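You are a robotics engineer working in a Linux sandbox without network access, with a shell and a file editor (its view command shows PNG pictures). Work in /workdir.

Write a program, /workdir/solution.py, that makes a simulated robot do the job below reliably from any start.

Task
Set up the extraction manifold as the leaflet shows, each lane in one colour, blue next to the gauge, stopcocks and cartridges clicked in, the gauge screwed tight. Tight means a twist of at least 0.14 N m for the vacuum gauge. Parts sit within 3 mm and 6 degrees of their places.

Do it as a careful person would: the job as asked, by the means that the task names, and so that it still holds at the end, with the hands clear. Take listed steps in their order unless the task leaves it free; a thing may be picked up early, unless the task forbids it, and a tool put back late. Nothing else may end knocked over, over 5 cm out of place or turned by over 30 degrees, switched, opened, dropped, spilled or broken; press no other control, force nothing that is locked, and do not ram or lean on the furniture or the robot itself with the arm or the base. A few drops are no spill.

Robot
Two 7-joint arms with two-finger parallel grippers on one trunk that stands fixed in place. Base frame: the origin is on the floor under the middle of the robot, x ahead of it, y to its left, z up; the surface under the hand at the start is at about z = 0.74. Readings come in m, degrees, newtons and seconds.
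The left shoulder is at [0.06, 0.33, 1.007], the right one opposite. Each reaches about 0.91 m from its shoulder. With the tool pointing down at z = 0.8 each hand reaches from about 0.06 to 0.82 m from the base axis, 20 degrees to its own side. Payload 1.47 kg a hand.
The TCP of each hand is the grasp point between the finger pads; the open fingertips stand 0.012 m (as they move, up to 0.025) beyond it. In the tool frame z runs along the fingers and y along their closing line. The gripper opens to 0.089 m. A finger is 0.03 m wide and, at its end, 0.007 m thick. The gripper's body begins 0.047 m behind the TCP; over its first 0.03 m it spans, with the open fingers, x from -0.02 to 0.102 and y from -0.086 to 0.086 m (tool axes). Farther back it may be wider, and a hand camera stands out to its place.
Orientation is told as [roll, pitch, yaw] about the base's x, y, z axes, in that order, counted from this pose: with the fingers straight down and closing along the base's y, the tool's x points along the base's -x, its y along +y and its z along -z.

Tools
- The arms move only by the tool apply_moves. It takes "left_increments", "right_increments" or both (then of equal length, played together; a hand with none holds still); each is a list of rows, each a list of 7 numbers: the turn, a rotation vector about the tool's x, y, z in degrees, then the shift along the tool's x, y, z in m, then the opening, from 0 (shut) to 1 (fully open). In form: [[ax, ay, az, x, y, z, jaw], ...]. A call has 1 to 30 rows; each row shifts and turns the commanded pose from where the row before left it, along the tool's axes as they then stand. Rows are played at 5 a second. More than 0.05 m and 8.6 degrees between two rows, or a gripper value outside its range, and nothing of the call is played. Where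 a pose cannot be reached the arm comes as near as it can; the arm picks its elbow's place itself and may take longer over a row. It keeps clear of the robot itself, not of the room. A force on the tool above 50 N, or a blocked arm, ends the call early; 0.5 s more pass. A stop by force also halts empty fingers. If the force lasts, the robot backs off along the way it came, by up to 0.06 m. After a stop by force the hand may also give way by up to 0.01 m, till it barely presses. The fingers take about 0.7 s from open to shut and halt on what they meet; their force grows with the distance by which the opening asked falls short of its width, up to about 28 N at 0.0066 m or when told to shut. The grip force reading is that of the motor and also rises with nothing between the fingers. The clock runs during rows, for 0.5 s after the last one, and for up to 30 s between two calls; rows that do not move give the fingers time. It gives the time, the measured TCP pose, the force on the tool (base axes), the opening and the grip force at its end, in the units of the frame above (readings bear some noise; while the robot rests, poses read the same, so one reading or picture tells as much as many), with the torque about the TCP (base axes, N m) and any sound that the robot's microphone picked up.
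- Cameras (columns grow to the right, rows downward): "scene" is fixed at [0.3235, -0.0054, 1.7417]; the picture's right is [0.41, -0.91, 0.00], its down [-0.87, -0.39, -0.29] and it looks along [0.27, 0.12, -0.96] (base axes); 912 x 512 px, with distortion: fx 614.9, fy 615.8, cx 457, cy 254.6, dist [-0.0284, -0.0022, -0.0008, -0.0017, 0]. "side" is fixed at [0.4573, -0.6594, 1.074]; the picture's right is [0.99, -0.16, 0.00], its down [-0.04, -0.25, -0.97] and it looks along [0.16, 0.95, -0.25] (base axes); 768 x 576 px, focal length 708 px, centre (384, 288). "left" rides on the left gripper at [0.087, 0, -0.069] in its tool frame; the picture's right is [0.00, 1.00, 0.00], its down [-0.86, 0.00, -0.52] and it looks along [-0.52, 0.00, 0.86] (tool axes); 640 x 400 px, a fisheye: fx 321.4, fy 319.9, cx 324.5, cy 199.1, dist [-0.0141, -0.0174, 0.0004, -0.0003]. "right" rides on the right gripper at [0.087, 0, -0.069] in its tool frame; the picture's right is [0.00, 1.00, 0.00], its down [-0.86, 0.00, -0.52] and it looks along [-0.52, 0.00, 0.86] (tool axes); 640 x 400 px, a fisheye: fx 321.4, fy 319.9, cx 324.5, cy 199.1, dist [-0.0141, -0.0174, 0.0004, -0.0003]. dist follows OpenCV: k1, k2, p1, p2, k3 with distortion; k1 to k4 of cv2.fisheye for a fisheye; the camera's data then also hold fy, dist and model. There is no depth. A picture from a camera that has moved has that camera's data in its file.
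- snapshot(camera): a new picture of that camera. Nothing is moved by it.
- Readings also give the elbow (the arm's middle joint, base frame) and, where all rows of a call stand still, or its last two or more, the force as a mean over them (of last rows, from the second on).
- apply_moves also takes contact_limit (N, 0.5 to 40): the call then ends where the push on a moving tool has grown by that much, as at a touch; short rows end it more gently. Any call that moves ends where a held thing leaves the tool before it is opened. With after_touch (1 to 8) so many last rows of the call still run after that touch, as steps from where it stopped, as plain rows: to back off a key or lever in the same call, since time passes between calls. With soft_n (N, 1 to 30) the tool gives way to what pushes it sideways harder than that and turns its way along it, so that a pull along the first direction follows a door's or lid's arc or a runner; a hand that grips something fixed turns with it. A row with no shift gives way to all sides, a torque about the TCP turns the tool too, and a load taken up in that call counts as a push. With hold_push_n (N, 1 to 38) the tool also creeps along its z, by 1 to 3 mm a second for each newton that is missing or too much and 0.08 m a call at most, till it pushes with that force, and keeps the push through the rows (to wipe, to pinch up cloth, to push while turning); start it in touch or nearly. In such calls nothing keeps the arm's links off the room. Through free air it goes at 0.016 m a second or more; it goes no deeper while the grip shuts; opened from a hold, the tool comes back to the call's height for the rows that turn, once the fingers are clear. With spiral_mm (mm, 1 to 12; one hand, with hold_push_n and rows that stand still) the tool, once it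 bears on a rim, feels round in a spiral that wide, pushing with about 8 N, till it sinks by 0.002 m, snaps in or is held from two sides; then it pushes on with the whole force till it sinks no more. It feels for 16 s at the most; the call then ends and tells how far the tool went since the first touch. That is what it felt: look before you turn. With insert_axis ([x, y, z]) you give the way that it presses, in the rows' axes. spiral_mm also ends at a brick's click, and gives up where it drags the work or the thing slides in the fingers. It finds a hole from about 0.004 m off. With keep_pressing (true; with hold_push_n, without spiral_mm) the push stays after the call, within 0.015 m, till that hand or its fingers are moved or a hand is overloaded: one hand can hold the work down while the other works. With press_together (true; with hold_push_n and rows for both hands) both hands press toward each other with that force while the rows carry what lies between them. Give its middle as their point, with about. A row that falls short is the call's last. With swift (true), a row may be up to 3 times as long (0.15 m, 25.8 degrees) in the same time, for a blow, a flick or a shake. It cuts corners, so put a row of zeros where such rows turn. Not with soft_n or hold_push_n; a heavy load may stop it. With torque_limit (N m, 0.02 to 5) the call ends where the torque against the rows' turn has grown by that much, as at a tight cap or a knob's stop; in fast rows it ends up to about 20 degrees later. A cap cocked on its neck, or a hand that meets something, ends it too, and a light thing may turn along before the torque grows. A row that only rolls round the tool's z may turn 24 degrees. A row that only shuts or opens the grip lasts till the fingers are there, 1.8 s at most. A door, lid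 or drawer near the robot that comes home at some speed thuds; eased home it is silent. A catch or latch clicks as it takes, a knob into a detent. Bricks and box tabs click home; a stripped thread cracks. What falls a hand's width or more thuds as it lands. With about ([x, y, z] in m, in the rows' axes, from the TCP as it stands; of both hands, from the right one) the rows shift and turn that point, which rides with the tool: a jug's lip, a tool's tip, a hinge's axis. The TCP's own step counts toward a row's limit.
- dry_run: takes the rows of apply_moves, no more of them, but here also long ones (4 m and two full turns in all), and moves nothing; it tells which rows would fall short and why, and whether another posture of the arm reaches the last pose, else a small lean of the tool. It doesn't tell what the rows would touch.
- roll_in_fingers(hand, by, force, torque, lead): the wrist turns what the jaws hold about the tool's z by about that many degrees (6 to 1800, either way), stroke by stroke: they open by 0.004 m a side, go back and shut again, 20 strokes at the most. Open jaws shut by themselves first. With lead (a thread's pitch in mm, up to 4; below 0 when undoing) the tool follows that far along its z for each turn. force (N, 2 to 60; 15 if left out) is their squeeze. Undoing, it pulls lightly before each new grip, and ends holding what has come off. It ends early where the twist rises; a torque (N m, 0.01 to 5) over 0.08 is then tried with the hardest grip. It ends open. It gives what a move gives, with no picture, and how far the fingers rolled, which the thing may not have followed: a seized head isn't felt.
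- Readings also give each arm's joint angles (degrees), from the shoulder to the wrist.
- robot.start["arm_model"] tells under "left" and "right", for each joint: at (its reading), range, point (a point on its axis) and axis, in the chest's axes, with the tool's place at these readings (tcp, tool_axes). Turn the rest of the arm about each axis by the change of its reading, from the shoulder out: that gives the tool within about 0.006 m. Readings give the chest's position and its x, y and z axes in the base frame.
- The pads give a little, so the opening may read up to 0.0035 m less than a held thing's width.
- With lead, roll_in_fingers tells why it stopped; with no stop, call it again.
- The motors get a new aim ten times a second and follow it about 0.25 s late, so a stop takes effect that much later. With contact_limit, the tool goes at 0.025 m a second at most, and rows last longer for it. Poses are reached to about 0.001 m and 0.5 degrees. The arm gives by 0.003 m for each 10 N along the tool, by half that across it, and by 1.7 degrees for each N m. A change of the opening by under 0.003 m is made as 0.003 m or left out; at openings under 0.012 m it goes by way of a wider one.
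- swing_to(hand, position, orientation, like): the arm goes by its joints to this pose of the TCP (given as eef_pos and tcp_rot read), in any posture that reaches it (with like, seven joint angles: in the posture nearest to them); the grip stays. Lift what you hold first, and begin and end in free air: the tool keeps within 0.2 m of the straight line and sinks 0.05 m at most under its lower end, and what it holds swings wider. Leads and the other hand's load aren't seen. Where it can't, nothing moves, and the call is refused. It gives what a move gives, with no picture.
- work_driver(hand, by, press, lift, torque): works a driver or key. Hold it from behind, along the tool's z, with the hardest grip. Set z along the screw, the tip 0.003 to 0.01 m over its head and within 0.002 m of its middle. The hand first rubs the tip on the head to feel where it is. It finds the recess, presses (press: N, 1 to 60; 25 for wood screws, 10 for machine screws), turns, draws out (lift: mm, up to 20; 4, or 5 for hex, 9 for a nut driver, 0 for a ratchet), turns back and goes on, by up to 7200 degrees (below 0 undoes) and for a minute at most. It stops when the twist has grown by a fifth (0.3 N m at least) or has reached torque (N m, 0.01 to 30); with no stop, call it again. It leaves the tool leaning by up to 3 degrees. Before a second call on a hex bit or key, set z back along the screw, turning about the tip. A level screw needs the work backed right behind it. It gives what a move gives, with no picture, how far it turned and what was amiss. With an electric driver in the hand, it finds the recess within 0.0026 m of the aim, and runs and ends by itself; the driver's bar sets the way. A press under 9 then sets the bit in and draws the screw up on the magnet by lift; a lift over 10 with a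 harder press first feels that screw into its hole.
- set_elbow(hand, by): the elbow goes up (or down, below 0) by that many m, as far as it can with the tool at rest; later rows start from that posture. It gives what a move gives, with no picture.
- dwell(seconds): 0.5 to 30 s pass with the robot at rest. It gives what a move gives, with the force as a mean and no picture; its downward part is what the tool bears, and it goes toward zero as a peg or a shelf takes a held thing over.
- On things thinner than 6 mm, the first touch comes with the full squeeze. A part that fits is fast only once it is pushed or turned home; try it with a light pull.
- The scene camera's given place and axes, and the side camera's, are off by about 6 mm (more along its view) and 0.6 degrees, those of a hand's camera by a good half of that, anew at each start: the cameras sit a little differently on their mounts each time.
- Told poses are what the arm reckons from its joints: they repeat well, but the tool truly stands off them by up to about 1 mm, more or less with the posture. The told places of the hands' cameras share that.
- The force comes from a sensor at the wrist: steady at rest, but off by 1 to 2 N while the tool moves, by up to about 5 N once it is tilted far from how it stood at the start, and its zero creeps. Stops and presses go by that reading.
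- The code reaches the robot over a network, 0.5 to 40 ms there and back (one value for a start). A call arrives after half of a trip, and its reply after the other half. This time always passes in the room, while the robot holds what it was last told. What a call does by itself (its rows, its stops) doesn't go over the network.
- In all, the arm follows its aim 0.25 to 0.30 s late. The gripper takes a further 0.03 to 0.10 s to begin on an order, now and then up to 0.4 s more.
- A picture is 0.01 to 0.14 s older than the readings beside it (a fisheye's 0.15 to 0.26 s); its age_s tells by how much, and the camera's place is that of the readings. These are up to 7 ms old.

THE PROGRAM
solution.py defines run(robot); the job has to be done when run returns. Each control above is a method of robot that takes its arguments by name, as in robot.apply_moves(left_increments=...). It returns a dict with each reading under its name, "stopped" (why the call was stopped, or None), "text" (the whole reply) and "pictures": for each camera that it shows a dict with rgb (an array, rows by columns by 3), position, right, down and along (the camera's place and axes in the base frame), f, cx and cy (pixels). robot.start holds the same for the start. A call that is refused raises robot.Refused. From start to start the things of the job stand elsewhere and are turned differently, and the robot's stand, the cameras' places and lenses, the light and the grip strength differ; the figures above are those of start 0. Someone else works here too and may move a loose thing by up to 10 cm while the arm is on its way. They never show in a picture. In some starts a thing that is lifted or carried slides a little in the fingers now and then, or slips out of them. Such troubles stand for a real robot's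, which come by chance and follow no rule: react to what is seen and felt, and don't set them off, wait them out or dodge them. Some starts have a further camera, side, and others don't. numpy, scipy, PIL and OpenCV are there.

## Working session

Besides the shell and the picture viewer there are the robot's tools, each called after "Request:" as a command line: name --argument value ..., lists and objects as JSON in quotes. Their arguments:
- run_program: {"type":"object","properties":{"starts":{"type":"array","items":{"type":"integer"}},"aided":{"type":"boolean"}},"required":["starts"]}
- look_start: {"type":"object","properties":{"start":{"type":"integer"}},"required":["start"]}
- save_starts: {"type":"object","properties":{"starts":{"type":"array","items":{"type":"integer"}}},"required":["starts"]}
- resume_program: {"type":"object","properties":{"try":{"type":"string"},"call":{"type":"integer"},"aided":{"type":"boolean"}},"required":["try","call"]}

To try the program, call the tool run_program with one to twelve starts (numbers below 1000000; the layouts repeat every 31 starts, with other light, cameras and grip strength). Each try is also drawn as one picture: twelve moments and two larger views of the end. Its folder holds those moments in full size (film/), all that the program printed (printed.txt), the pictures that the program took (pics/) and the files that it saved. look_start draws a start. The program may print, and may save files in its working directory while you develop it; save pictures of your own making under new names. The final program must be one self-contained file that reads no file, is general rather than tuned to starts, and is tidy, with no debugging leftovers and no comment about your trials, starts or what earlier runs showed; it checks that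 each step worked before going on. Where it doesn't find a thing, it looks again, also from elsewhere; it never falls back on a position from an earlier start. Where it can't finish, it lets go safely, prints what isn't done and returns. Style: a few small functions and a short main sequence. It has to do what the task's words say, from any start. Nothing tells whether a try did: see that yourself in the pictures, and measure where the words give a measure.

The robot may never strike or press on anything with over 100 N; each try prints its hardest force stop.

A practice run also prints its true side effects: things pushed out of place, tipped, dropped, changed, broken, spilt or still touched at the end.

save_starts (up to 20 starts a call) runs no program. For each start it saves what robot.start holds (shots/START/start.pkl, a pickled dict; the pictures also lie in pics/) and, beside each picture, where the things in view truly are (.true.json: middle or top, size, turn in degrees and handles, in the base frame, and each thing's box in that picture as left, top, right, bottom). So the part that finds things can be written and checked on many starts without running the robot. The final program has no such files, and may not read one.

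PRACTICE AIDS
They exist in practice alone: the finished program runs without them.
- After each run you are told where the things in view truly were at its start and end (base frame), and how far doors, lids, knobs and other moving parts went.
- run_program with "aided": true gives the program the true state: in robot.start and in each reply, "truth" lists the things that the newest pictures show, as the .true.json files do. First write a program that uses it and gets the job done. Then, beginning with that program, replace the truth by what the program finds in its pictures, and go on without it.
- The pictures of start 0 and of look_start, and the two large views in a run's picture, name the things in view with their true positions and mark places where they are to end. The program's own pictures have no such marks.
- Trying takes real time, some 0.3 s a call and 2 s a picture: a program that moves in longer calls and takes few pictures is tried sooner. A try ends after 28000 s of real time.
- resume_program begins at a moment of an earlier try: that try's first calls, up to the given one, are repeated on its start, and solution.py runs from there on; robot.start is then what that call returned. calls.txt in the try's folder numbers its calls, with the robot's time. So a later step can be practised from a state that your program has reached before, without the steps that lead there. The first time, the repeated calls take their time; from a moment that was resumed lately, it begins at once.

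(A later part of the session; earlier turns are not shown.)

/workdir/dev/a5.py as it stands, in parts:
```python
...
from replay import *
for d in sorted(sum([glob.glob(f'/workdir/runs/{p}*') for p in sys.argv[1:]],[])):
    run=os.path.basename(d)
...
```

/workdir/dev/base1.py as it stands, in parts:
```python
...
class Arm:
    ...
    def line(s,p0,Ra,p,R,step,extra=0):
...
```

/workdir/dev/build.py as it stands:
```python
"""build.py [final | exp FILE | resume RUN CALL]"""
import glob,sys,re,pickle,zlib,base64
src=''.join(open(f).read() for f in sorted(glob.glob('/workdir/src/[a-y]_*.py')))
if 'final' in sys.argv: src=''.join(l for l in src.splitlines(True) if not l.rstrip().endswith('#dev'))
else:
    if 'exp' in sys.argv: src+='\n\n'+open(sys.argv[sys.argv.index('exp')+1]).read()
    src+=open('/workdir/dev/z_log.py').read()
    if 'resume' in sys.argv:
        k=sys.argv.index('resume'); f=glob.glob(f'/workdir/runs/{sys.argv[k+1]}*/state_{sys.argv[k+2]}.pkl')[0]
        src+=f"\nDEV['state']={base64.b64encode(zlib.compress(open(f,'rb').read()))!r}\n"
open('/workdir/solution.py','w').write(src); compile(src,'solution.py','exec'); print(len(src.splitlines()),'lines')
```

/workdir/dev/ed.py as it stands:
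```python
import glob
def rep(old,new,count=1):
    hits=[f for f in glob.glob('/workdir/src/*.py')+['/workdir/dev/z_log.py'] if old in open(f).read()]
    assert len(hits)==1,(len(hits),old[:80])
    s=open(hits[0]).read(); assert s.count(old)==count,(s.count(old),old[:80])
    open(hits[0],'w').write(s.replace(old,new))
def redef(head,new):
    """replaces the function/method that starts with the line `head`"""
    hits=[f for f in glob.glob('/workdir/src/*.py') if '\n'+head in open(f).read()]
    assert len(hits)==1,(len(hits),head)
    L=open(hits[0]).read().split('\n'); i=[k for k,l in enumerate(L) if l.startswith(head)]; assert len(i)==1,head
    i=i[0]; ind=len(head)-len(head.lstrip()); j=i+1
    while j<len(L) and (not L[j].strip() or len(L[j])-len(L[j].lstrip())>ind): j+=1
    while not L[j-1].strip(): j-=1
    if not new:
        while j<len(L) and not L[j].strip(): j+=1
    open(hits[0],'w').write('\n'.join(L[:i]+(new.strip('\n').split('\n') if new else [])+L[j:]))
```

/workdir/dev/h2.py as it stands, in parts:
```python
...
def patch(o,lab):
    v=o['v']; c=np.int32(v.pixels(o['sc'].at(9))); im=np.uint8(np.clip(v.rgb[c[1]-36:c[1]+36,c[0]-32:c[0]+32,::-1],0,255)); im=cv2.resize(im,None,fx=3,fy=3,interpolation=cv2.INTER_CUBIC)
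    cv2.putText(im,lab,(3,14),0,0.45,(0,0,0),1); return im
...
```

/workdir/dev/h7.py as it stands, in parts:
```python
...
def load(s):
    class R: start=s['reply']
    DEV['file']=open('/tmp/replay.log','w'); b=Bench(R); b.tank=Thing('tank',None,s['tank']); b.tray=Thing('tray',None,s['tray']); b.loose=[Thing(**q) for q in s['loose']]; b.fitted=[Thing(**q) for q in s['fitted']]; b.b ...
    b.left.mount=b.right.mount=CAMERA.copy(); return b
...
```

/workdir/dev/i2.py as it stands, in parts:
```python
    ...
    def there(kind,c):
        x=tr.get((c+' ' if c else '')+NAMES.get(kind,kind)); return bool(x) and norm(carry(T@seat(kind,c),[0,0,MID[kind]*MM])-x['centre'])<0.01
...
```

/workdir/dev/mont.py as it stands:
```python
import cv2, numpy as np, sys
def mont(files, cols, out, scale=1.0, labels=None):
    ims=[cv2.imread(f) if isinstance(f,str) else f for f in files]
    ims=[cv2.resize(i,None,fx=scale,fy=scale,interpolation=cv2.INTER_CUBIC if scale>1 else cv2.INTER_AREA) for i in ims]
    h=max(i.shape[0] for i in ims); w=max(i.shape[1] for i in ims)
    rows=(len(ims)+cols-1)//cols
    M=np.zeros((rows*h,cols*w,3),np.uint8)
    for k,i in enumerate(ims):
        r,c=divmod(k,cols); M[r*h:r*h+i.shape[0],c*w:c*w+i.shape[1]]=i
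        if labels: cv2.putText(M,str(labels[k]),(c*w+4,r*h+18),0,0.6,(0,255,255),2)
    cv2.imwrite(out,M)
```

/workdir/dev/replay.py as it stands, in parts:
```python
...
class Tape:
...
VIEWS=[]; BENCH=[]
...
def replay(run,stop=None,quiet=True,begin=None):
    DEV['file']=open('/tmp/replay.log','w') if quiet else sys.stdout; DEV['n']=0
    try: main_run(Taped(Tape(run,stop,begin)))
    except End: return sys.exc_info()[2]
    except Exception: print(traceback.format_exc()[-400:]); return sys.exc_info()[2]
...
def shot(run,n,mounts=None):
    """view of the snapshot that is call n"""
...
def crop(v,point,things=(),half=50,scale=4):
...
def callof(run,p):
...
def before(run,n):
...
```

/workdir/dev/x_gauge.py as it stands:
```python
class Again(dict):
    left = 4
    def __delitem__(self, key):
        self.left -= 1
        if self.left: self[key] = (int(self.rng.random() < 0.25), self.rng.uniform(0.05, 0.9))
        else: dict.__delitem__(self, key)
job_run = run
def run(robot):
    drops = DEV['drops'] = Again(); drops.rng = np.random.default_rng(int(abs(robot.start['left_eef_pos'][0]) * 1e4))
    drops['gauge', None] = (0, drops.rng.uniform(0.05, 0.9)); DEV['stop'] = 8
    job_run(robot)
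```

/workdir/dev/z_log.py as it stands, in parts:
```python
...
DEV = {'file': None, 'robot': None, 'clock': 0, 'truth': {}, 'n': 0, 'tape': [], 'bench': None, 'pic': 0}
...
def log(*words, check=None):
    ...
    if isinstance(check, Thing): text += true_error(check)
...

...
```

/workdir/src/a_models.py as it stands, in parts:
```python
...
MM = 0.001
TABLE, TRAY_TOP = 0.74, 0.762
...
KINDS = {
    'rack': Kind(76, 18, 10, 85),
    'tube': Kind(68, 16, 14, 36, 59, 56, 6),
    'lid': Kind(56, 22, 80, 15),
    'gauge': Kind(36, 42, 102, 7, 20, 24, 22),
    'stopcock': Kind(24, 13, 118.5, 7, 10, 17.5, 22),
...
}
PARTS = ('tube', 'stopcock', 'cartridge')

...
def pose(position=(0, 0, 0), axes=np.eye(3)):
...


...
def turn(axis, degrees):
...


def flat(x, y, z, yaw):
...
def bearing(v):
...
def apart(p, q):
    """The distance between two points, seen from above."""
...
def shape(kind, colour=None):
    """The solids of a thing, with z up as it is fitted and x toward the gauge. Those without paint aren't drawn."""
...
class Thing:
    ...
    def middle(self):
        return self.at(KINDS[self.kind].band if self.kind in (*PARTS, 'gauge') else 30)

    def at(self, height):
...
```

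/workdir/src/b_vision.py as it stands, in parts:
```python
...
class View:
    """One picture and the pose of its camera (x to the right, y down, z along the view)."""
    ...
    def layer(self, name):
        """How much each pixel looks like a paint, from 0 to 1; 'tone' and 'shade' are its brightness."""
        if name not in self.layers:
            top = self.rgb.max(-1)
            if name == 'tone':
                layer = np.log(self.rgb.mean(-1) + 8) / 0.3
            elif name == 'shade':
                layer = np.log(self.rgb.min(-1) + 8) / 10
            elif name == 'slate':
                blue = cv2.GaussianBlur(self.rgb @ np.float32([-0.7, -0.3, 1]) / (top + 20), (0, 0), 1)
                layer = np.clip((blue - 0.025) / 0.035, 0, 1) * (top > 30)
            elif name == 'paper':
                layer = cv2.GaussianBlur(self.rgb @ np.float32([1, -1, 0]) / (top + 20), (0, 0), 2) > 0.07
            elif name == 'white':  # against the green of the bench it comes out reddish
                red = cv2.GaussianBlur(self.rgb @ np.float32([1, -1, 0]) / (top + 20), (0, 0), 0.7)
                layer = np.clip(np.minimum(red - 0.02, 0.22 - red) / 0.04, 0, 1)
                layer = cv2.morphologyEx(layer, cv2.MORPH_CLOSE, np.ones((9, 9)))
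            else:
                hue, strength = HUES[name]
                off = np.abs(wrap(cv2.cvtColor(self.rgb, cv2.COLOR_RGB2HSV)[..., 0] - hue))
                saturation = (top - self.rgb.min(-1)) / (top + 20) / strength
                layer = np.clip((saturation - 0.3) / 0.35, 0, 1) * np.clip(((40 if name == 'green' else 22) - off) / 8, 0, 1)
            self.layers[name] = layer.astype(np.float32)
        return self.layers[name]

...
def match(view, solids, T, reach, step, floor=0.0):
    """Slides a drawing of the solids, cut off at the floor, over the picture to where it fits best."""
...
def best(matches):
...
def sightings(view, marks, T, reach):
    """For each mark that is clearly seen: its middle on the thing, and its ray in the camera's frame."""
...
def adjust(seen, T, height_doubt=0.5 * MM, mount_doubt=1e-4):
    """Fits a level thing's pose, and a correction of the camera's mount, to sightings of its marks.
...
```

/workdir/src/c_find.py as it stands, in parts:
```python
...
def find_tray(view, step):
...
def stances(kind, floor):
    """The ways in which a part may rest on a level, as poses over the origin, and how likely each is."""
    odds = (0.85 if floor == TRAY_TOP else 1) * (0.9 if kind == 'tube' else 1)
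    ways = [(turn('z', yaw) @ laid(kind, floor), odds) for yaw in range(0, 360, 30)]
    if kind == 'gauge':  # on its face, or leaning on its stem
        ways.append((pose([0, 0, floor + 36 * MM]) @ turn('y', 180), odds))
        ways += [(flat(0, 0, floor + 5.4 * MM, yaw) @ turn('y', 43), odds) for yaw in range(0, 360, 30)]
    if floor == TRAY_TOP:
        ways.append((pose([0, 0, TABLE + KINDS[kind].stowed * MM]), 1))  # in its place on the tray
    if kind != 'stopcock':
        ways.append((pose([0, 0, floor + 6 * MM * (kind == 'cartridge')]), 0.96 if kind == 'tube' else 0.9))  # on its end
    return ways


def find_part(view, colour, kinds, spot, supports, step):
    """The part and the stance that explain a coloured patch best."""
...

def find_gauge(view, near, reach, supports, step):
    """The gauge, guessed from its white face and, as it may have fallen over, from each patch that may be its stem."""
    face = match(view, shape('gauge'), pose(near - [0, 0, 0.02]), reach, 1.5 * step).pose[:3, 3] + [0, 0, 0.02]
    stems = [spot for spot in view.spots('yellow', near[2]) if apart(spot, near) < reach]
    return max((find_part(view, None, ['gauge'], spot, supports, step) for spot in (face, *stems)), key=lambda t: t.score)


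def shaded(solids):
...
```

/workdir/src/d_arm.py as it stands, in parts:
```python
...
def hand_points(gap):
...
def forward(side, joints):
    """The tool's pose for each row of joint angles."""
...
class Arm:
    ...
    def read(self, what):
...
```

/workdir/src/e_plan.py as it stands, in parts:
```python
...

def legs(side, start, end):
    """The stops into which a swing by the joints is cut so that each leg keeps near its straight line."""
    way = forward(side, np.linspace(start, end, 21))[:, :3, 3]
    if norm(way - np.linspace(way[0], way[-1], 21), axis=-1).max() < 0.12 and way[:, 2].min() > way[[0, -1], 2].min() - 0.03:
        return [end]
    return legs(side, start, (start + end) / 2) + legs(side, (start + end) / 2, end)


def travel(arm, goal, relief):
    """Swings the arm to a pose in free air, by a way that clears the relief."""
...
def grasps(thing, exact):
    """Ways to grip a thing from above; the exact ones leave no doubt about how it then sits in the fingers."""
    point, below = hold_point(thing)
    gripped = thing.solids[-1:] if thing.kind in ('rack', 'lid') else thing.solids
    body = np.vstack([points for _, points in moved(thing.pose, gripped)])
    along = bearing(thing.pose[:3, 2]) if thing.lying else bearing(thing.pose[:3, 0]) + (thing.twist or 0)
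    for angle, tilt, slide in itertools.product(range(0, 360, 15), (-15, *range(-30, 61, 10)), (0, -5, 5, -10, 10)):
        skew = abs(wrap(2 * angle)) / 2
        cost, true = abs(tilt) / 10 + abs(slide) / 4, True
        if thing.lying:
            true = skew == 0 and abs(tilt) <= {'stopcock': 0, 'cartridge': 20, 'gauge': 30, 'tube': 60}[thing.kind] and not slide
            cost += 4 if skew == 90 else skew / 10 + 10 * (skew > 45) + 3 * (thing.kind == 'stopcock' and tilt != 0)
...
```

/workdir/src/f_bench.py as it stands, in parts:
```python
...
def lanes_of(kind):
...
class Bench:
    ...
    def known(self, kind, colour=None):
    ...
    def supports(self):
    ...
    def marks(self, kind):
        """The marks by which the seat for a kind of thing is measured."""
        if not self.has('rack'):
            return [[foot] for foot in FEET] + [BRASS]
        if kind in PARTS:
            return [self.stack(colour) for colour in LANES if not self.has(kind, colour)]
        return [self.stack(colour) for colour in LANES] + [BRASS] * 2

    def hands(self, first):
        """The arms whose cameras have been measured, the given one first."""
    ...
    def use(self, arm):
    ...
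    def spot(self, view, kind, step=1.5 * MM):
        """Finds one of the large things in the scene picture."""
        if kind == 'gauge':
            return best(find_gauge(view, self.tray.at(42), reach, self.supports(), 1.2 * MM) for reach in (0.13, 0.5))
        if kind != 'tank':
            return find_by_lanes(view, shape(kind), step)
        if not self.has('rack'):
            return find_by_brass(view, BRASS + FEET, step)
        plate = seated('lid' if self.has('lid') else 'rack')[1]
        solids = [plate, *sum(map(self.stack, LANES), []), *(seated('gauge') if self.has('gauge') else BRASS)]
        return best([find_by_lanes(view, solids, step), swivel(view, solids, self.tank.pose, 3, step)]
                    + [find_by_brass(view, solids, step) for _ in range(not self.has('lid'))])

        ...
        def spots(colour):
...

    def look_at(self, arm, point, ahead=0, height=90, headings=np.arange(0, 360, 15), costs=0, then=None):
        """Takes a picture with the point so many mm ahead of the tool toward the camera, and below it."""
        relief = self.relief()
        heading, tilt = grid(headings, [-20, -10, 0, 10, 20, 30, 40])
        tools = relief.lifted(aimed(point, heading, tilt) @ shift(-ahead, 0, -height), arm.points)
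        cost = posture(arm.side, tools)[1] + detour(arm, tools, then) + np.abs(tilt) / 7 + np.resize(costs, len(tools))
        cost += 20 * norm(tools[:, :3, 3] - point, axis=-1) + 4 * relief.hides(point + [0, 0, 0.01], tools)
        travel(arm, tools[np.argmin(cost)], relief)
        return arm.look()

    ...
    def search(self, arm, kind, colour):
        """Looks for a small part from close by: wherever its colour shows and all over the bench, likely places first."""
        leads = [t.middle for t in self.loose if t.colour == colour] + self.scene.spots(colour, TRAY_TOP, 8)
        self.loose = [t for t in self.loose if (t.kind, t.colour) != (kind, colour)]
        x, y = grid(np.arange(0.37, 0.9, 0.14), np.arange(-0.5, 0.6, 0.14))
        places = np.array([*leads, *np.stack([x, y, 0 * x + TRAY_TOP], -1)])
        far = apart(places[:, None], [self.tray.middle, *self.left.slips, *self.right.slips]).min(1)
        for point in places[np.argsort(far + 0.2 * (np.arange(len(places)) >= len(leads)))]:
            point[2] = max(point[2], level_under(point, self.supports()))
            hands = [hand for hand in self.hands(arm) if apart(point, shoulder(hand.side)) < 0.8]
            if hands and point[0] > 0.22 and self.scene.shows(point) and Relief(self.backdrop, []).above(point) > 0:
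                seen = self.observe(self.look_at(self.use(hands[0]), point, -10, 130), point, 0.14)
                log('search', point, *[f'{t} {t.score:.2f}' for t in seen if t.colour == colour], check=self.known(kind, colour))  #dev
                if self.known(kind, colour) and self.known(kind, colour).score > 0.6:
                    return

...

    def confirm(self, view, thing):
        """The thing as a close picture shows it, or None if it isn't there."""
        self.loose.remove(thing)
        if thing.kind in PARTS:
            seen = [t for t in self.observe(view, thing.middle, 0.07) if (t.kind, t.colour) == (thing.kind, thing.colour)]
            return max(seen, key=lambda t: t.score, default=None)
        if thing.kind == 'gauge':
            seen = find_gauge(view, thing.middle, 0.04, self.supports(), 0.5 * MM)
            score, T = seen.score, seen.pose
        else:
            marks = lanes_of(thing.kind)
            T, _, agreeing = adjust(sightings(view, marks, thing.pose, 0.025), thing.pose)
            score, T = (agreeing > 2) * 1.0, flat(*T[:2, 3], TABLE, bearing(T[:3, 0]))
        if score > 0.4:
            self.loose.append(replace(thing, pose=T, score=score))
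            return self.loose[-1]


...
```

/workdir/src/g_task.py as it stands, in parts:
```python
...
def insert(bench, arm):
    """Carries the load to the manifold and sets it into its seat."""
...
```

```bash
cd /workdir/dev; cat > g3.py <<'E'
from replay import *
DEV['file']=open('/tmp/replay.log','w')
ims=[];labs=[]
for run,ps in (('034_start98',(45,46,47,48)),('034_start99',(44,45,46,47)),('034_start101',(43,44,45,46))):
    t=Tape(run); T={}
    for n,k,r in t.tape:
        if not isinstance(r,str): T.update({x['name']:x for x in r.get('truth',[])})
    p=T['vacuum gauge']['centre']; print(run,p,T['vacuum gauge']['tilt'])
    for q in ps:
        n=callof(run,q); v=shot(run,n); sc=v.picture['model']!='fisheye'
        ims.append(crop(v,p,(),50 if sc else 150,6 if sc else 2)[::2,::2]); labs.append(str(q))
mont(ims,4,'/workdir/view/a.png',1,labs)
E
python3 g3.py; grep -h survey ../runs/034_start{98,99,101}/log.txt | grep -o "^ *[0-9]* #[0-9]* p[0-9]*\|the gauge@[^]]*]" | paste - - | awk '{print}' | sed -n '6,8p;22,24p;38,41p'
python3 - <<'E'
import sys; sys.path.insert(0,'/workdir/dev')
from replay import *
t=Tape('034_start100')
for i in (226,227):
    n,k,r=t.tape[i]; print(n,{a:np.round(b,2) if not isinstance(b,str) else b for a,b in k.items() if 'incre' not in a}, r if isinstance(r,str) else (r['right_joint angles'],r['right_eef_pos']))
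E
```

```text
034_start98 [0.36, -0.123, 0.757] 48
034_start99 [0.251, -0.067, 0.758] 48
034_start101 [0.349, 0.588, 0.761] 90
  488 #272 p44	the gauge@[ 0.358 -0.11   0.761]
  508 #281 p47	the gauge@[ 0.405 -0.07   0.87 ]
  521 #288 p49	the gauge@[ 0.405 -0.07   0.87 ]
  719 #392 p78	the gauge@[ 0.405 -0.07   0.87 ]
  734 #401 p81	the gauge@[ 0.405 -0.07   0.87 ]
  748 #408 p83	the gauge@[ 0.405 -0.07   0.87 ]
  453 #274 p50	the gauge@[0.39  0.057 0.871]
  468 #281 p52	the gauge@[0.39  0.057 0.871]
  482 #288 p54	the gauge@[0.39  0.057 0.871]
  496 #295 p56	the gauge@[0.39  0.057 0.871]
apply_moves {} ([23.3, 5.3, -6.8, 127.4, 35.0, 60.1, 55.2], [0.4385, -0.114, 0.8833])
swing_to {'hand': 'right', 'position': array([ 0.44, -0.21,  0.85]), 'orientation': array([  -0.3 ,   59.9 , -100.17]), 'like': array([  -9.24,    5.55,    0.  ,  145.33,   74.72,   63.74, -146.97])} it found no way there; nothing movedTraceback (most recent call last):
  File "/workdir/dev/g3.py", line 12, in <module>
    mont(ims,4,'/workdir/view/a.png',1,labs)
    ~~~~^^^^^^^^^^^^^^^^^^^^^^^^^^^^^^^^^^^^
  File "/workdir/dev/mont.py", line 4, in mont
    ims=[cv2.resize(i,None,fx=scale,fy=scale,interpolation=cv2.INTER_CUBIC if scale>1 else cv2.INTER_AREA) for i in ims]
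         ~~~~~~~~~~^^^^^^^^^^^^^^^^^^^^^^^^^^^^^^^^^^^^^^^^^^^^^^^^^^^^^^^^^^^^^^^^^^^^^^^^^^^^^^^^^^^^^^^
cv2.error: OpenCV(4.12.0) /io/opencv/modules/imgproc/src/resize.cpp:4208: error: (-215:Assertion failed) !ssize.empty() in function 'resize'
```

View /workdir/view/a.png

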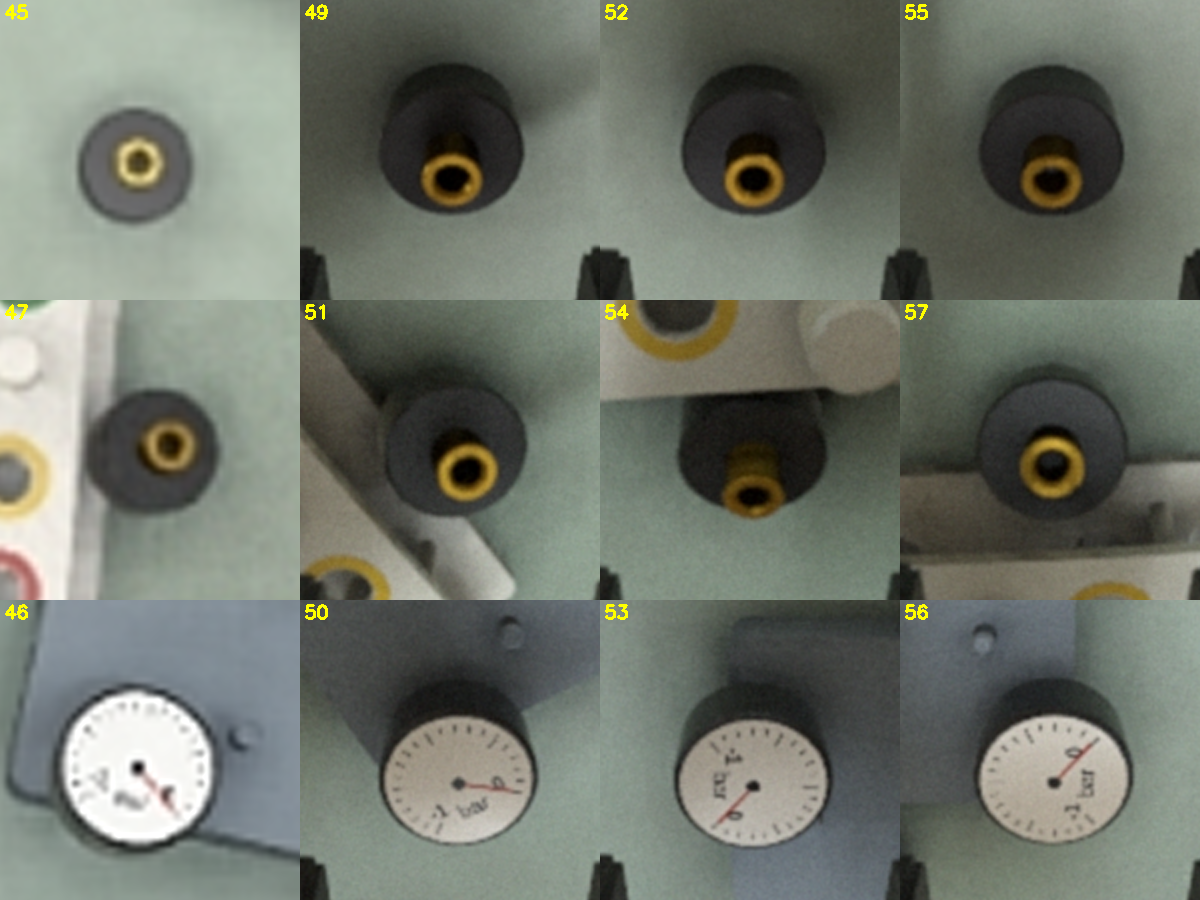

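```bash
cd /workdir/dev; cat > g3.py <<'E'
from replay import *
DEV['file']=open('/tmp/replay.log','w')
ims=[];labs=[]
for run,ps in (('034_start98',(44,45,47,48)),('034_start99',(43,44,45,46)),('034_start101',(42,43,44,45))):
    t=Tape(run); T={}
    for n,k,r in t.tape:
        if not isinstance(r,str): T.update({x['name']:x for x in r.get('truth',[])})
    p=T['vacuum gauge']['centre']; print(run,p,T['vacuum gauge']['tilt'])
    for q in ps:
        n=callof(run,q); v=shot(run,n); sc=v.picture['model']!='fisheye'
        im=crop(v,p,(),75 if sc else 150,4 if sc else 2)[::2,::2]
        ims.append(im if im.shape[:2]==(300,300) else np.zeros((300,300,3),np.uint8)); labs.append(str(q)+'S'*sc)
mont(ims,4,'/workdir/view/a.png',1,labs)
E
python3 g3.py
```

```text
034_start98 [0.36, -0.123, 0.757] 48
034_start99 [0.251, -0.067, 0.758] 48
034_start101 [0.349, 0.588, 0.761] 90
```

View /workdir/view/a.png

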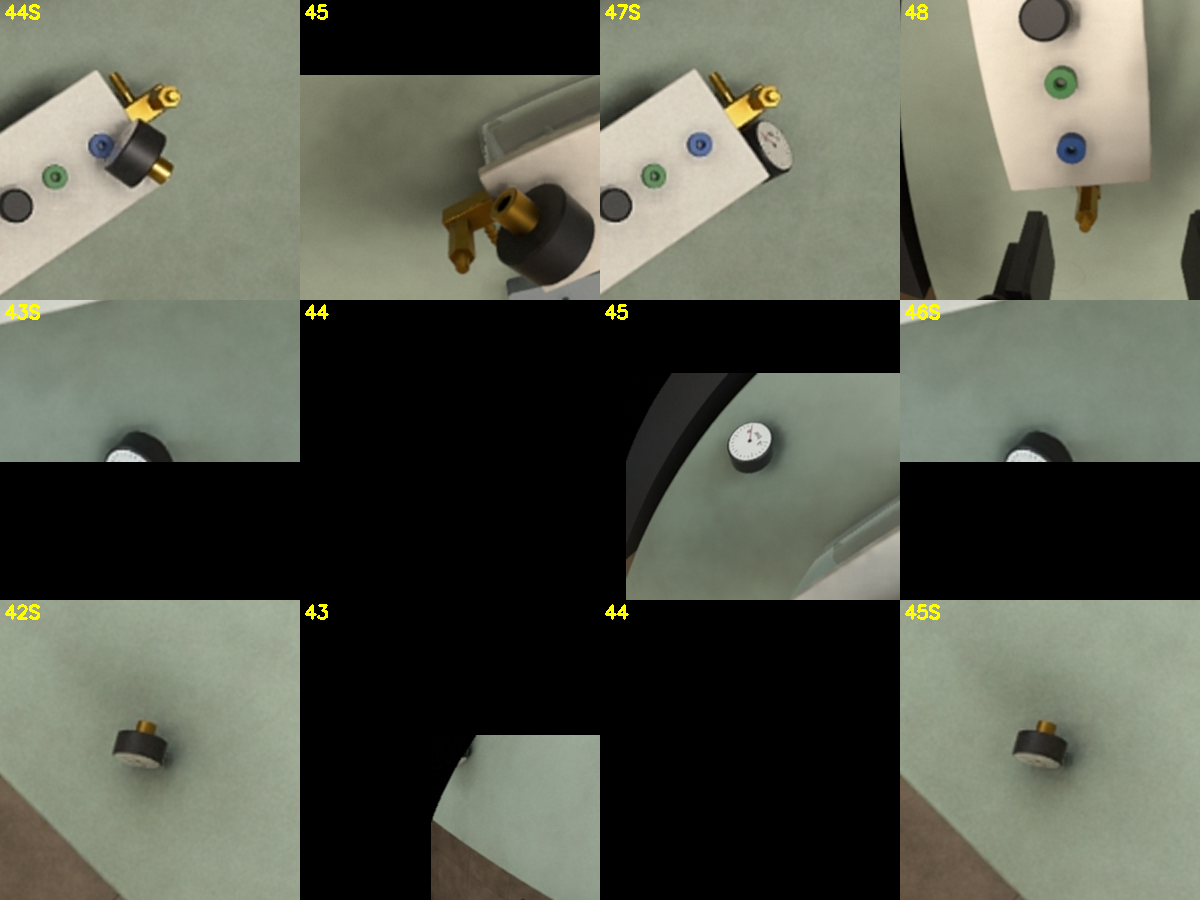

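```bash
cd /workdir/dev; cat > r1.py <<'E'
from replay import *
for f in sorted(glob.glob('/workdir/runs/0[23]*/log.txt')):
    if 'REFUSED' not in open(f).read(): continue
    run=f.split('/')[-2]
    if not os.path.exists(f[:-7]+'tape.pkl'): print(run,'no tape',open(f).read().count('REFUSED')); continue
    t=Tape(run); last=t.start
    for i,(n,k,r) in enumerate(t.tape):
        if isinstance(r,str):
            if n=='swing_to':
                h=k['hand']; side=1 if h=='left' else -1; a=np.array(last[h+'_joint angles']); b=np.array(k['like'])
                way=forward(side,np.linspace(a,b,21)); w=way[:,:3,3]
                print(run,i+1,h,a.round().astype(int),b.round().astype(int),np.round(k['position'],2),'dev %.2f sink %.3f'%(norm(w-np.linspace(w[0],w[-1],21),axis=-1).max(),w[[0,-1],2].min()-w[:,2].min()),r[:22])
            else: print(run,i+1,n,r[:80])
        elif n!='snapshot': last=r
    del t
E
python3 r1.py
```

```text
022_start38 272 right [ 19  57  -5  63  20  45 137] [ 37  47   0  83 -26  46 -96] [0.63 0.03 0.79] dev 0.01 sink 0.000 it found no way there;
022_start38 275 right [ 19  55  -5  62  20  47 138] [ 38  58   0  59 -20  70 -64] [0.63 0.03 0.79] dev 0.02 sink 0.000 it found no way there;
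031_start79 650 right [ 48  14   2 102   7  83  20] [  30   69    0   49   59  134 -131] [0.37 0.08 0.92] dev 0.03 sink 0.003 it found no way there;
031_start80 771 left [ 45   7   3 111 -22  69 -85] [ 71  19   1 122 -83  96  97] [0.43 0.   0.99] dev 0.05 sink 0.020 it found no way there;
033_start96 166 left [-10  43   2  60  24  45 -53] [  39   14    0   86    0   70 -157] [ 0.52 -0.05  1.06] dev 0.08 sink 0.000 it found no way there;
034_start100 228 right [ 23   5  -7 127  35  60  55] [  -9    6    0  145   75   64 -147] [ 0.44 -0.21  0.85] dev 0.01 sink 0.000 it found no way there;
034_start100 249 right [ 15   6   1 127  34  60  56] [  -7   25    0  115   44   87 -149] [ 0.45 -0.21  0.85] dev 0.01 sink 0.000 it found no way there;
034_start100 270 right [ 15   6   1 127  34  60  55] [  -3   -5    0  158   99   52 -149] [ 0.44 -0.21  0.85] dev 0.02 sink 0.000 it found no way there;
034_start100 294 right [ 17   2   0 127  34  60  56] [   9  -14    0  164  134   38 -157] [ 0.44 -0.2   0.87] dev 0.06 sink 0.000 it found no way there;
034_start100 318 right [ 16   2   0 128  34  60  56] [   9  -14    0  164  133   38 -156] [ 0.44 -0.2   0.87] dev 0.06 sink 0.000 it found no way there;
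```

```bash
cd /workdir/dev; cat > r2.py <<'E'
from replay import *
R=[]
for f in sorted(glob.glob('/workdir/runs/03*/tape.pkl')+glob.glob('/workdir/runs/02[26]*/tape.pkl')):
    run=f.split('/')[-2]; t=Tape(run); last=t.start
    for i,(n,k,r) in enumerate(t.tape):
        if n=='swing_to':
            h=k['hand']; a=np.array(last[h+'_joint angles']); b=np.array(k['like']); R.append((run,i+1,1 if h=='left' else -1,a,b,None if isinstance(r,str) else np.array(r[h+'_joint angles']),float(last[h+'_grip_width'])))
        if n!='snapshot' and not isinstance(r,str): last=r
    del t
pickle.dump(R,open('swings.pkl','wb'))
E
python3 r2.py; cat > r3.py <<'E'
from replay import *
R=pickle.load(open('swings.pkl','rb')); print(len(R))
d=np.array([abs(r[4][6]-r[3][6]) for r in R]); bad=np.array([r[5] is None for r in R])
for a,b in ((0,50),(50,100),(100,150),(150,180),(180,220),(220,360)): s=(d>=a)&(d<b); print(a,b,s.sum(),bad[s].sum())
F=[]
for r in R:
    way=forward(r[2],np.linspace(r[3],r[4],31)); low=(way[:,2,:3]@hand_points(0.04).T).min(1)+way[:,2,3]
    tip=(way@[0,0,0.025,1])[:,2]
    F.append((low.min(),low[[0,-1]].min()-low.min(),way[:,2,3].min(),np.degrees(np.arccos(-way[:,2,2])).max()))
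F=np.array(F); print(F[bad].round(3)); 
for j in range(4): print(np.percentile(F[~bad,j],[0,0.1,1,5,95,99,99.9,100]).round(3))
big=[(r,f) for r,f in zip(R,F) if r[5] is not None and abs(r[4][6]-r[3][6])>180]
print(len(big), np.percentile([np.abs(r[5]-r[4]).max() for r,f in big],[50,90,100]))
for r,f in sorted(big,key=lambda x:x[1][0])[:8]: print(r[0],r[3].round().astype(int),r[4].round().astype(int),f.round(3))
E
python3 r3.py
```

```text
5856
0 50 4030 0
50 100 1315 0
100 150 299 1
150 180 141 1
180 220 47 7
220 360 24 1
[[ 0.753  0.004  0.785 20.1  ]
 [ 0.754  0.003  0.785 20.1  ]
 [ 0.857  0.     0.915 89.8  ]
 [ 0.9    0.024  0.94  89.459]
 [ 0.992  0.     1.023 38.33 ]
 [ 0.819  0.009  0.853 59.9  ]
 [ 0.818  0.011  0.854 59.9  ]
 [ 0.828  0.001  0.854 59.998]
 [ 0.847  0.     0.873 63.232]
 [ 0.849  0.     0.874 62.905]]
[0.752 0.758 0.79  0.82  0.967 0.976 1.03  1.118]
[0.    0.    0.    0.    0.001 0.016 0.026 0.039]
[0.781 0.784 0.815 0.845 0.994 1.008 1.06  1.151]
[nan nan nan nan nan nan nan nan]
63 [  2.7     7.42  116.738]
022_start40 [  43   19    4   98   -2   64 -127] [ 19  69   0  51 -59  27  77] [ 0.792  0.     0.819 50.   ]
033_start97 [ 19  63   3  44  16  63 -63] [ 43  55   0  54 -14  86 136] [ 0.81   0.012  0.837 20.126]
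026_start84 [  27   47    3   68   18   73 -118] [35 41  0 79  0 60 75] [ 0.814  0.007  0.843 20.377]
030_start85 [38 46 -1 70  1 64 39] [  37    9    0  112    0   59 -142] [0.82  0.    0.844 0.208]
026_start84 [   7   46    4   70   -3   64 -146] [ 47  -4   0 128   0  56  47] [0.82  0.    0.845 0.642]
026_start84 [36 42  0 77  1 61 71] [  40   12    0  109    0   60 -139] [0.82  0.    0.845 0.424]
026_start64 [  24   55    3   55   -3   70 -161] [ 49 -15   0 139   0  56  60] [0.82  0.    0.845 0.815]
026_start70 [ 12  21  -2 111   1  48 116] [  46   27    0   87    0   66 -152] [0.821 0.    0.845 0.185]/workdir/dev/r3.py:9: RuntimeWarning: invalid value encountered in arccos
  F.append((low.min(),low[[0,-1]].min()-low.min(),way[:,2,3].min(),np.degrees(np.arccos(-way[:,2,2])).max()))
```

```bash
cd /workdir/dev; python3 - <<'E'
from ed import *
redef('def legs(','''
def legs(side, start, end):
    """The stops into which a swing by the joints is cut so that each leg is short and keeps near its straight line."""
    way = forward(side, np.linspace(start, end, 21))[:, :3, 3]
    astray, sag = norm(way - np.linspace(way[0], way[-1], 21), axis=-1).max(), way[[0, -1], 2].min() - way[:, 2].min()
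    if astray < 0.12 and sag < 0.03 and np.abs(end - start).max() < 100:
        return [end]
    return legs(side, start, (start + end) / 2) + legs(side, (start + end) / 2, end)
''')
rep("""        ways += [(flat(0, 0, floor + 5.4 * MM, yaw) @ turn('y', 43), odds) for yaw in range(0, 360, 30)]""",
"""        ways += [(flat(0, 0, floor + 5.5 * MM, yaw) @ turn('y', 48), odds) for yaw in range(0, 360, 30)]""")
redef('def find_gauge(','''
def find_gauge(view, near, reach, supports, step):
    """The gauge, guessed from its white face and, as it may have fallen over, from each dark patch."""
    face = match(view, shape('gauge'), pose(near - [0, 0, 0.02]), reach, 1.5 * step).pose[:3, 3] + [0, 0, 0.02]
    patches = [spot for spot in view.spots('dark', near[2], 150, 9000) if apart(spot, near) < reach]
    return max((find_part(view, None, ['gauge'], spot, supports, step) for spot in (face, *patches)), key=lambda t: t.score)
''')
rep("""            elif name == 'paper':
""","""            elif name == 'dark':
                layer = (top < 70) & (top > 0)
            elif name == 'paper':
""")
rep("for reach in (0.13, 0.5))","for reach in (0.13, 0.8))")
E
cat > g2.py <<'E'
"""gauge recognition on recorded pictures"""
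from replay import *
import time
DEV['file']=open('/tmp/replay.log','w')
for d in sorted(sum([glob.glob(f'/workdir/runs/{p}*') for p in sys.argv[1:]],[])):
    run=os.path.basename(d)
    if not os.path.exists(d+'/tape.pkl'): continue
    t=Tape(run); out=[]
    if t.base: continue
    hov=[int(l.split()[1][1:]) for l in open(d+'/log.txt') if 'hover the gauge' in l and 'None)' in l or 'awkward the gauge' in l]
    ns=[i+1 for i,x in enumerate(t.tape) if x[0]=='snapshot']
    sc=[n for n in ns if t.tape[n-1][1]['camera']=='scene']; done=[]
    truth={}; at={}
    for i,(nm,k,r) in enumerate(t.tape):
        if not isinstance(r,str): truth.update({x['name']:x for x in r.get('truth',[])}); at[i+1]=truth.get('vacuum gauge')
    del t
    for n in sorted(set(sc[:1]+sc[2:]+hov+(ns[-4:] if run.startswith('032') else []))):
        g=at[n]
        if n not in ns or not g or abs(g['centre'][2]-0.858)<0.003 or (n in sc and g['centre'] in done): continue
        if n in sc: done.append(g['centre'])
        v=shot(run,n); VIEWS.clear(); BENCH.clear()
        try: b=before(run,n+1)
        except IndexError: b=None
        t0=time.time()
        if n in sc:
            tray=Thing('tray',None,find_tray(v,2*MM).pose); sup=[tray]+(b.supports()[1:] if b else [])
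            if b: v=View(v.picture,pose(-b.scene_error)@v.camera); tray.pose=pose(-b.scene_error)@tray.pose
            f=best(find_gauge(v,tray.at(42),r,sup,1.2*MM) for r in (0.13,0.8))
        else: f=find_gauge(v,np.add(g['centre'],[0.004,-0.004,0]),0.04,b.supports(),0.5*MM)
        out.append('%s%d %.2f %.1f t%d/%d'%('S' if n in sc else 'h',n,f.score,norm(f.at(18)-g['centre'])/MM,np.degrees(np.arccos(f.pose[2,2])),g['tilt']))
    print(run,' | '.join(out).replace('  ',' '),'%.1fs'%(time.time()-t0),flush=True)
E
time python3 g2.py 032_start7 032_start4 034
```

```text
032_start4 S3 0.98 8.2 t0/0 | h35 0.70 0.5 t0/0 | S45 0.36 502.5 t48/180 | h49 0.63 0.4 t180/180 | h52 0.60 0.4 t180/180 | h55 0.66 0.4 t180/180 0.3s
032_start7 S3 1.01 2.0 t0/0 | h37 0.80 1.2 t0/0 | S47 0.70 4.5 t180/167 | h51 0.40 4.9 t180/167 | h54 0.45 5.5 t180/167 | h57 0.44 16.5 t90/167 0.2s
034_start100 S3 0.92 17.4 t0/0 | h186 0.66 0.6 t0/0 | S196 0.80 16.0 t48/0 | h200 0.47 1.2 t0/0 | h206 0.70 1.3 t0/0 | S216 0.51 1.0 t180/180 | h223 0.61 0.4 t180/180 | S237 0.54 1.2 t180/180 | h244 0.63 0.5 t180/180 | h265 0.63 0.5 t180/180 | h288 0.58 0.2 t180/180 | S303 0.51 1.6 t180/180 | h312 0.58 1.1 t180/180 0.2s
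034_start101 S3 1.04 6.5 t0/0 | h175 0.71 1.0 t0/0 | S186 0.67 5.8 t90/90 | h193 0.47 2.3 t90/90 | h204 0.65 0.5 t90/90 | S216 0.84 3.4 t48/48 | h223 0.71 2.1 t48/48 | S234 0.82 1.5 t90/90 | h243 0.64 0.8 t90/90 | S253 0.76 4.9 t90/90 0.5s
034_start98 S3 0.96 3.0 t0/0 | h177 0.70 0.4 t0/0 | S188 0.89 3.2 t0/0 | h196 0.65 1.0 t0/0 | S207 0.36 988.1 t90/180 | h213 0.54 0.4 t180/180 | h227 0.32 17.0 t90/90 | S240 0.46 9.1 t90/180 | h247 0.56 0.4 t180/180 | h261 0.85 1.2 t48/49 | S272 0.72 2.7 t90/90 | h275 0.48 0.5 t90/90 | S281 0.35 839.1 t90/48 0.7s
034_start99 S3 0.98 8.7 t0/0 | h185 0.75 0.4 t0/0 | S195 0.96 2.8 t0/0 | h201 0.72 0.4 t0/0 | S212 0.95 2.0 t0/0 | h218 0.69 0.3 t0/0 | S229 0.85 2.3 t0/0 | h237 0.71 0.6 t0/0 | S251 0.42 477.8 t0/48 1.6s
real	0m39.306s
user	0m38.019s
sys	0m1.684s
```

```bash
cd /workdir/dev; python3 - <<'E'
from ed import *
redef('def find_gauge(','''
def find_gauge(view, near, reach, supports, step):
    """The gauge, guessed from its white face and, as it may have fallen over, from each dark or brass-coloured patch."""
    face = match(view, shape('gauge'), pose(near - [0, 0, 0.02]), reach, 1.5 * step).pose[:3, 3] + [0, 0, 0.02]
    patches = view.spots('dark', near[2], 150, 9000) + view.spots('yellow', near[2])
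    spots = [face] + [spot for spot in patches if apart(spot, near) < reach]
    return max((find_part(view, None, ['gauge'], spot, supports, step) for spot in spots), key=lambda thing: thing.score)
''')
rep("layer = (top < 70) & (top > 0)","layer = (top < 80) & (top > 0)")
E
time python3 g2.py 032_start7 032_start4 034
```

```text
032_start4 S3 0.98 8.2 t0/0 | h35 0.70 0.5 t0/0 | S45 0.84 1.1 t180/180 | h49 0.63 0.2 t180/180 | h52 0.61 0.3 t180/180 | h55 0.66 0.4 t180/180 0.5s
032_start7 S3 1.01 2.0 t0/0 | h37 0.80 1.2 t0/0 | S47 0.70 4.5 t180/167 | h51 0.53 18.6 t90/167 | h54 0.45 5.5 t180/167 | h57 0.57 4.0 t180/167 0.3s
034_start100 S3 0.92 17.4 t0/0 | h186 0.66 0.6 t0/0 | S196 0.80 16.0 t48/0 | h200 0.47 1.2 t0/0 | h206 0.70 1.3 t0/0 | S216 0.51 1.0 t180/180 | h223 0.61 0.4 t180/180 | S237 0.54 1.2 t180/180 | h244 0.63 0.5 t180/180 | h265 0.63 0.4 t180/180 | h288 0.59 0.2 t180/180 | S303 0.51 1.6 t180/180 | h312 0.60 1.1 t180/180 0.5s
034_start101 S3 1.04 6.5 t0/0 | h175 0.71 1.0 t0/0 | S186 0.67 5.8 t90/90 | h193 0.47 2.3 t90/90 | h204 0.65 0.5 t90/90 | S216 0.84 3.4 t48/48 | h223 0.71 2.1 t48/48 | S234 0.82 1.5 t90/90 | h243 0.64 0.8 t90/90 | S253 0.76 4.9 t90/90 2.0s
034_start98 S3 0.96 3.0 t0/0 | h177 0.70 0.4 t0/0 | S188 0.89 3.2 t0/0 | h196 0.65 1.0 t0/0 | S207 0.63 2.6 t180/180 | h213 0.55 0.4 t180/180 | h227 0.56 2.2 t90/90 | S240 0.46 9.1 t90/180 | h247 0.58 0.4 t180/180 | h261 0.85 1.2 t48/49 | S272 0.80 113.0 t90/90 | h275 0.23 63.9 t48/90 | S281 0.43 4.2 t48/48 2.8s
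034_start99 S3 0.98 8.7 t0/0 | h185 0.75 0.4 t0/0 | S195 0.96 2.8 t0/0 | h201 0.72 0.4 t0/0 | S212 0.94 2.1 t0/0 | h218 0.69 0.3 t0/0 | S229 0.85 2.3 t0/0 | h237 0.71 0.6 t0/0 | S251 0.44 219.1 t90/48 3.0s
real	1m21.460s
user	1m19.923s
sys	0m2.060s
```

```bash
cd /workdir/dev; python3 - <<'E'
from ed import *
rep("""    def look_at(self, arm, point,""","""    def observe_gauge(self, view, centre, radius):
        \"\"\"Updates the gauge from a close picture, if that shows it near a place, and better than it is known.\"\"\"
        seen, old = find_gauge(view, centre, radius, self.supports(), 0.5 * MM), self.known('gauge')
        if seen.score > (old.score if old else 0.4):
            self.loose = [t for t in self.loose if t is not old] + [seen]
        return [t for t in self.loose if t is seen]

    def look_at(self, arm, point,""")
rep("""        \"\"\"Looks for a small part from close by: wherever its colour shows and all over the bench, likely places first.\"\"\"
        leads = [t.middle for t in self.loose if t.colour == colour] + self.scene.spots(colour, TRAY_TOP, 8)
""","""        \"\"\"Looks for a small thing from close by: wherever its colour shows and all over the bench, likely places first.\"\"\"
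        observe, paint, least = (self.observe, colour, 8) if colour else (self.observe_gauge, 'dark', 150)
        leads = [t.middle for t in self.loose if t.colour == colour] + self.scene.spots(paint, TRAY_TOP, least)
""")
rep("seen = self.observe(self.look_at(self.use(hands[0]), point, -10, 130), point, 0.14)","seen = observe(self.look_at(self.use(hands[0]), point, -10, 130), point, 0.14)")
rep("""            if kind in PARTS:
                self.search(""","""            if kind not in PLATES:
                self.search(""")
redef('    def confirm(','''
    def confirm(self, view, thing):
        """The thing as a close picture shows it, or None if it isn't there."""
        self.loose.remove(thing)
        if thing.kind not in PLATES:
            seen = self.observe(view, thing.middle, 0.07) if thing.colour else self.observe_gauge(view, thing.middle, 0.04)
            return max((t for t in seen if (t.kind, t.colour) == (thing.kind, thing.colour)), key=lambda t: t.score, default=None)
        T, _, agreeing = adjust(sightings(view, lanes_of(thing.kind), thing.pose, 0.025), thing.pose)
        if agreeing > 2:
            self.loose.append(replace(thing, pose=flat(*T[:2, 3], TABLE, bearing(T[:3, 0])), score=1))
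            return self.loose[-1]
''')
rep("PARTS = ('tube', 'stopcock', 'cartridge')","PLATES, PARTS = ('rack', 'lid'), ('tube', 'stopcock', 'cartridge')")
rep("return self.at(KINDS[self.kind].band if self.kind in (*PARTS, 'gauge') else 30)","return self.at(KINDS[self.kind].band if self.kind in (*PARTS, 'gauge') else 30)")
import glob
for f in glob.glob('/workdir/src/*.py'):
    s=open(f).read(); t=s.replace("in ('rack', 'lid')","in PLATES")
    if t!=s: open(f,'w').write(t)
E
grep -n "PLATES" ../src/*.py | cut -c1-170; cd ..; python3 dev/build.py exp dev/x_gauge.py; sed -i 's/left = 4/left = 3/' dev/x_gauge.py;  python3 dev/build.py exp dev/x_gauge.py
```

```text
../src/a_models.py:40:PLATES, PARTS = ('rack', 'lid'), ('tube', 'stopcock', 'cartridge')
../src/e_plan.py:122:    gripped = thing.solids[-1:] if thing.kind in PLATES else thing.solids
../src/e_plan.py:133:        elif thing.kind in PLATES:
../src/f_bench.py:223:            if kind not in PLATES:
../src/f_bench.py:232:        if thing.kind not in PLATES:
../src/g_task.py:7:    spins = np.zeros(1) if thing.kind in PLATES else np.arange(0, 360, 5 if thing.lying else 15)
../src/g_task.py:17:    if thing.kind in PLATES:
../src/g_task.py:235:    thing, large = arm.load, arm.load.kind in PLATES
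../src/g_task.py:331:    arm = bench.use(bench.left if thing.kind in PLATES else bench.right)
1696 lines
1696 lines
```

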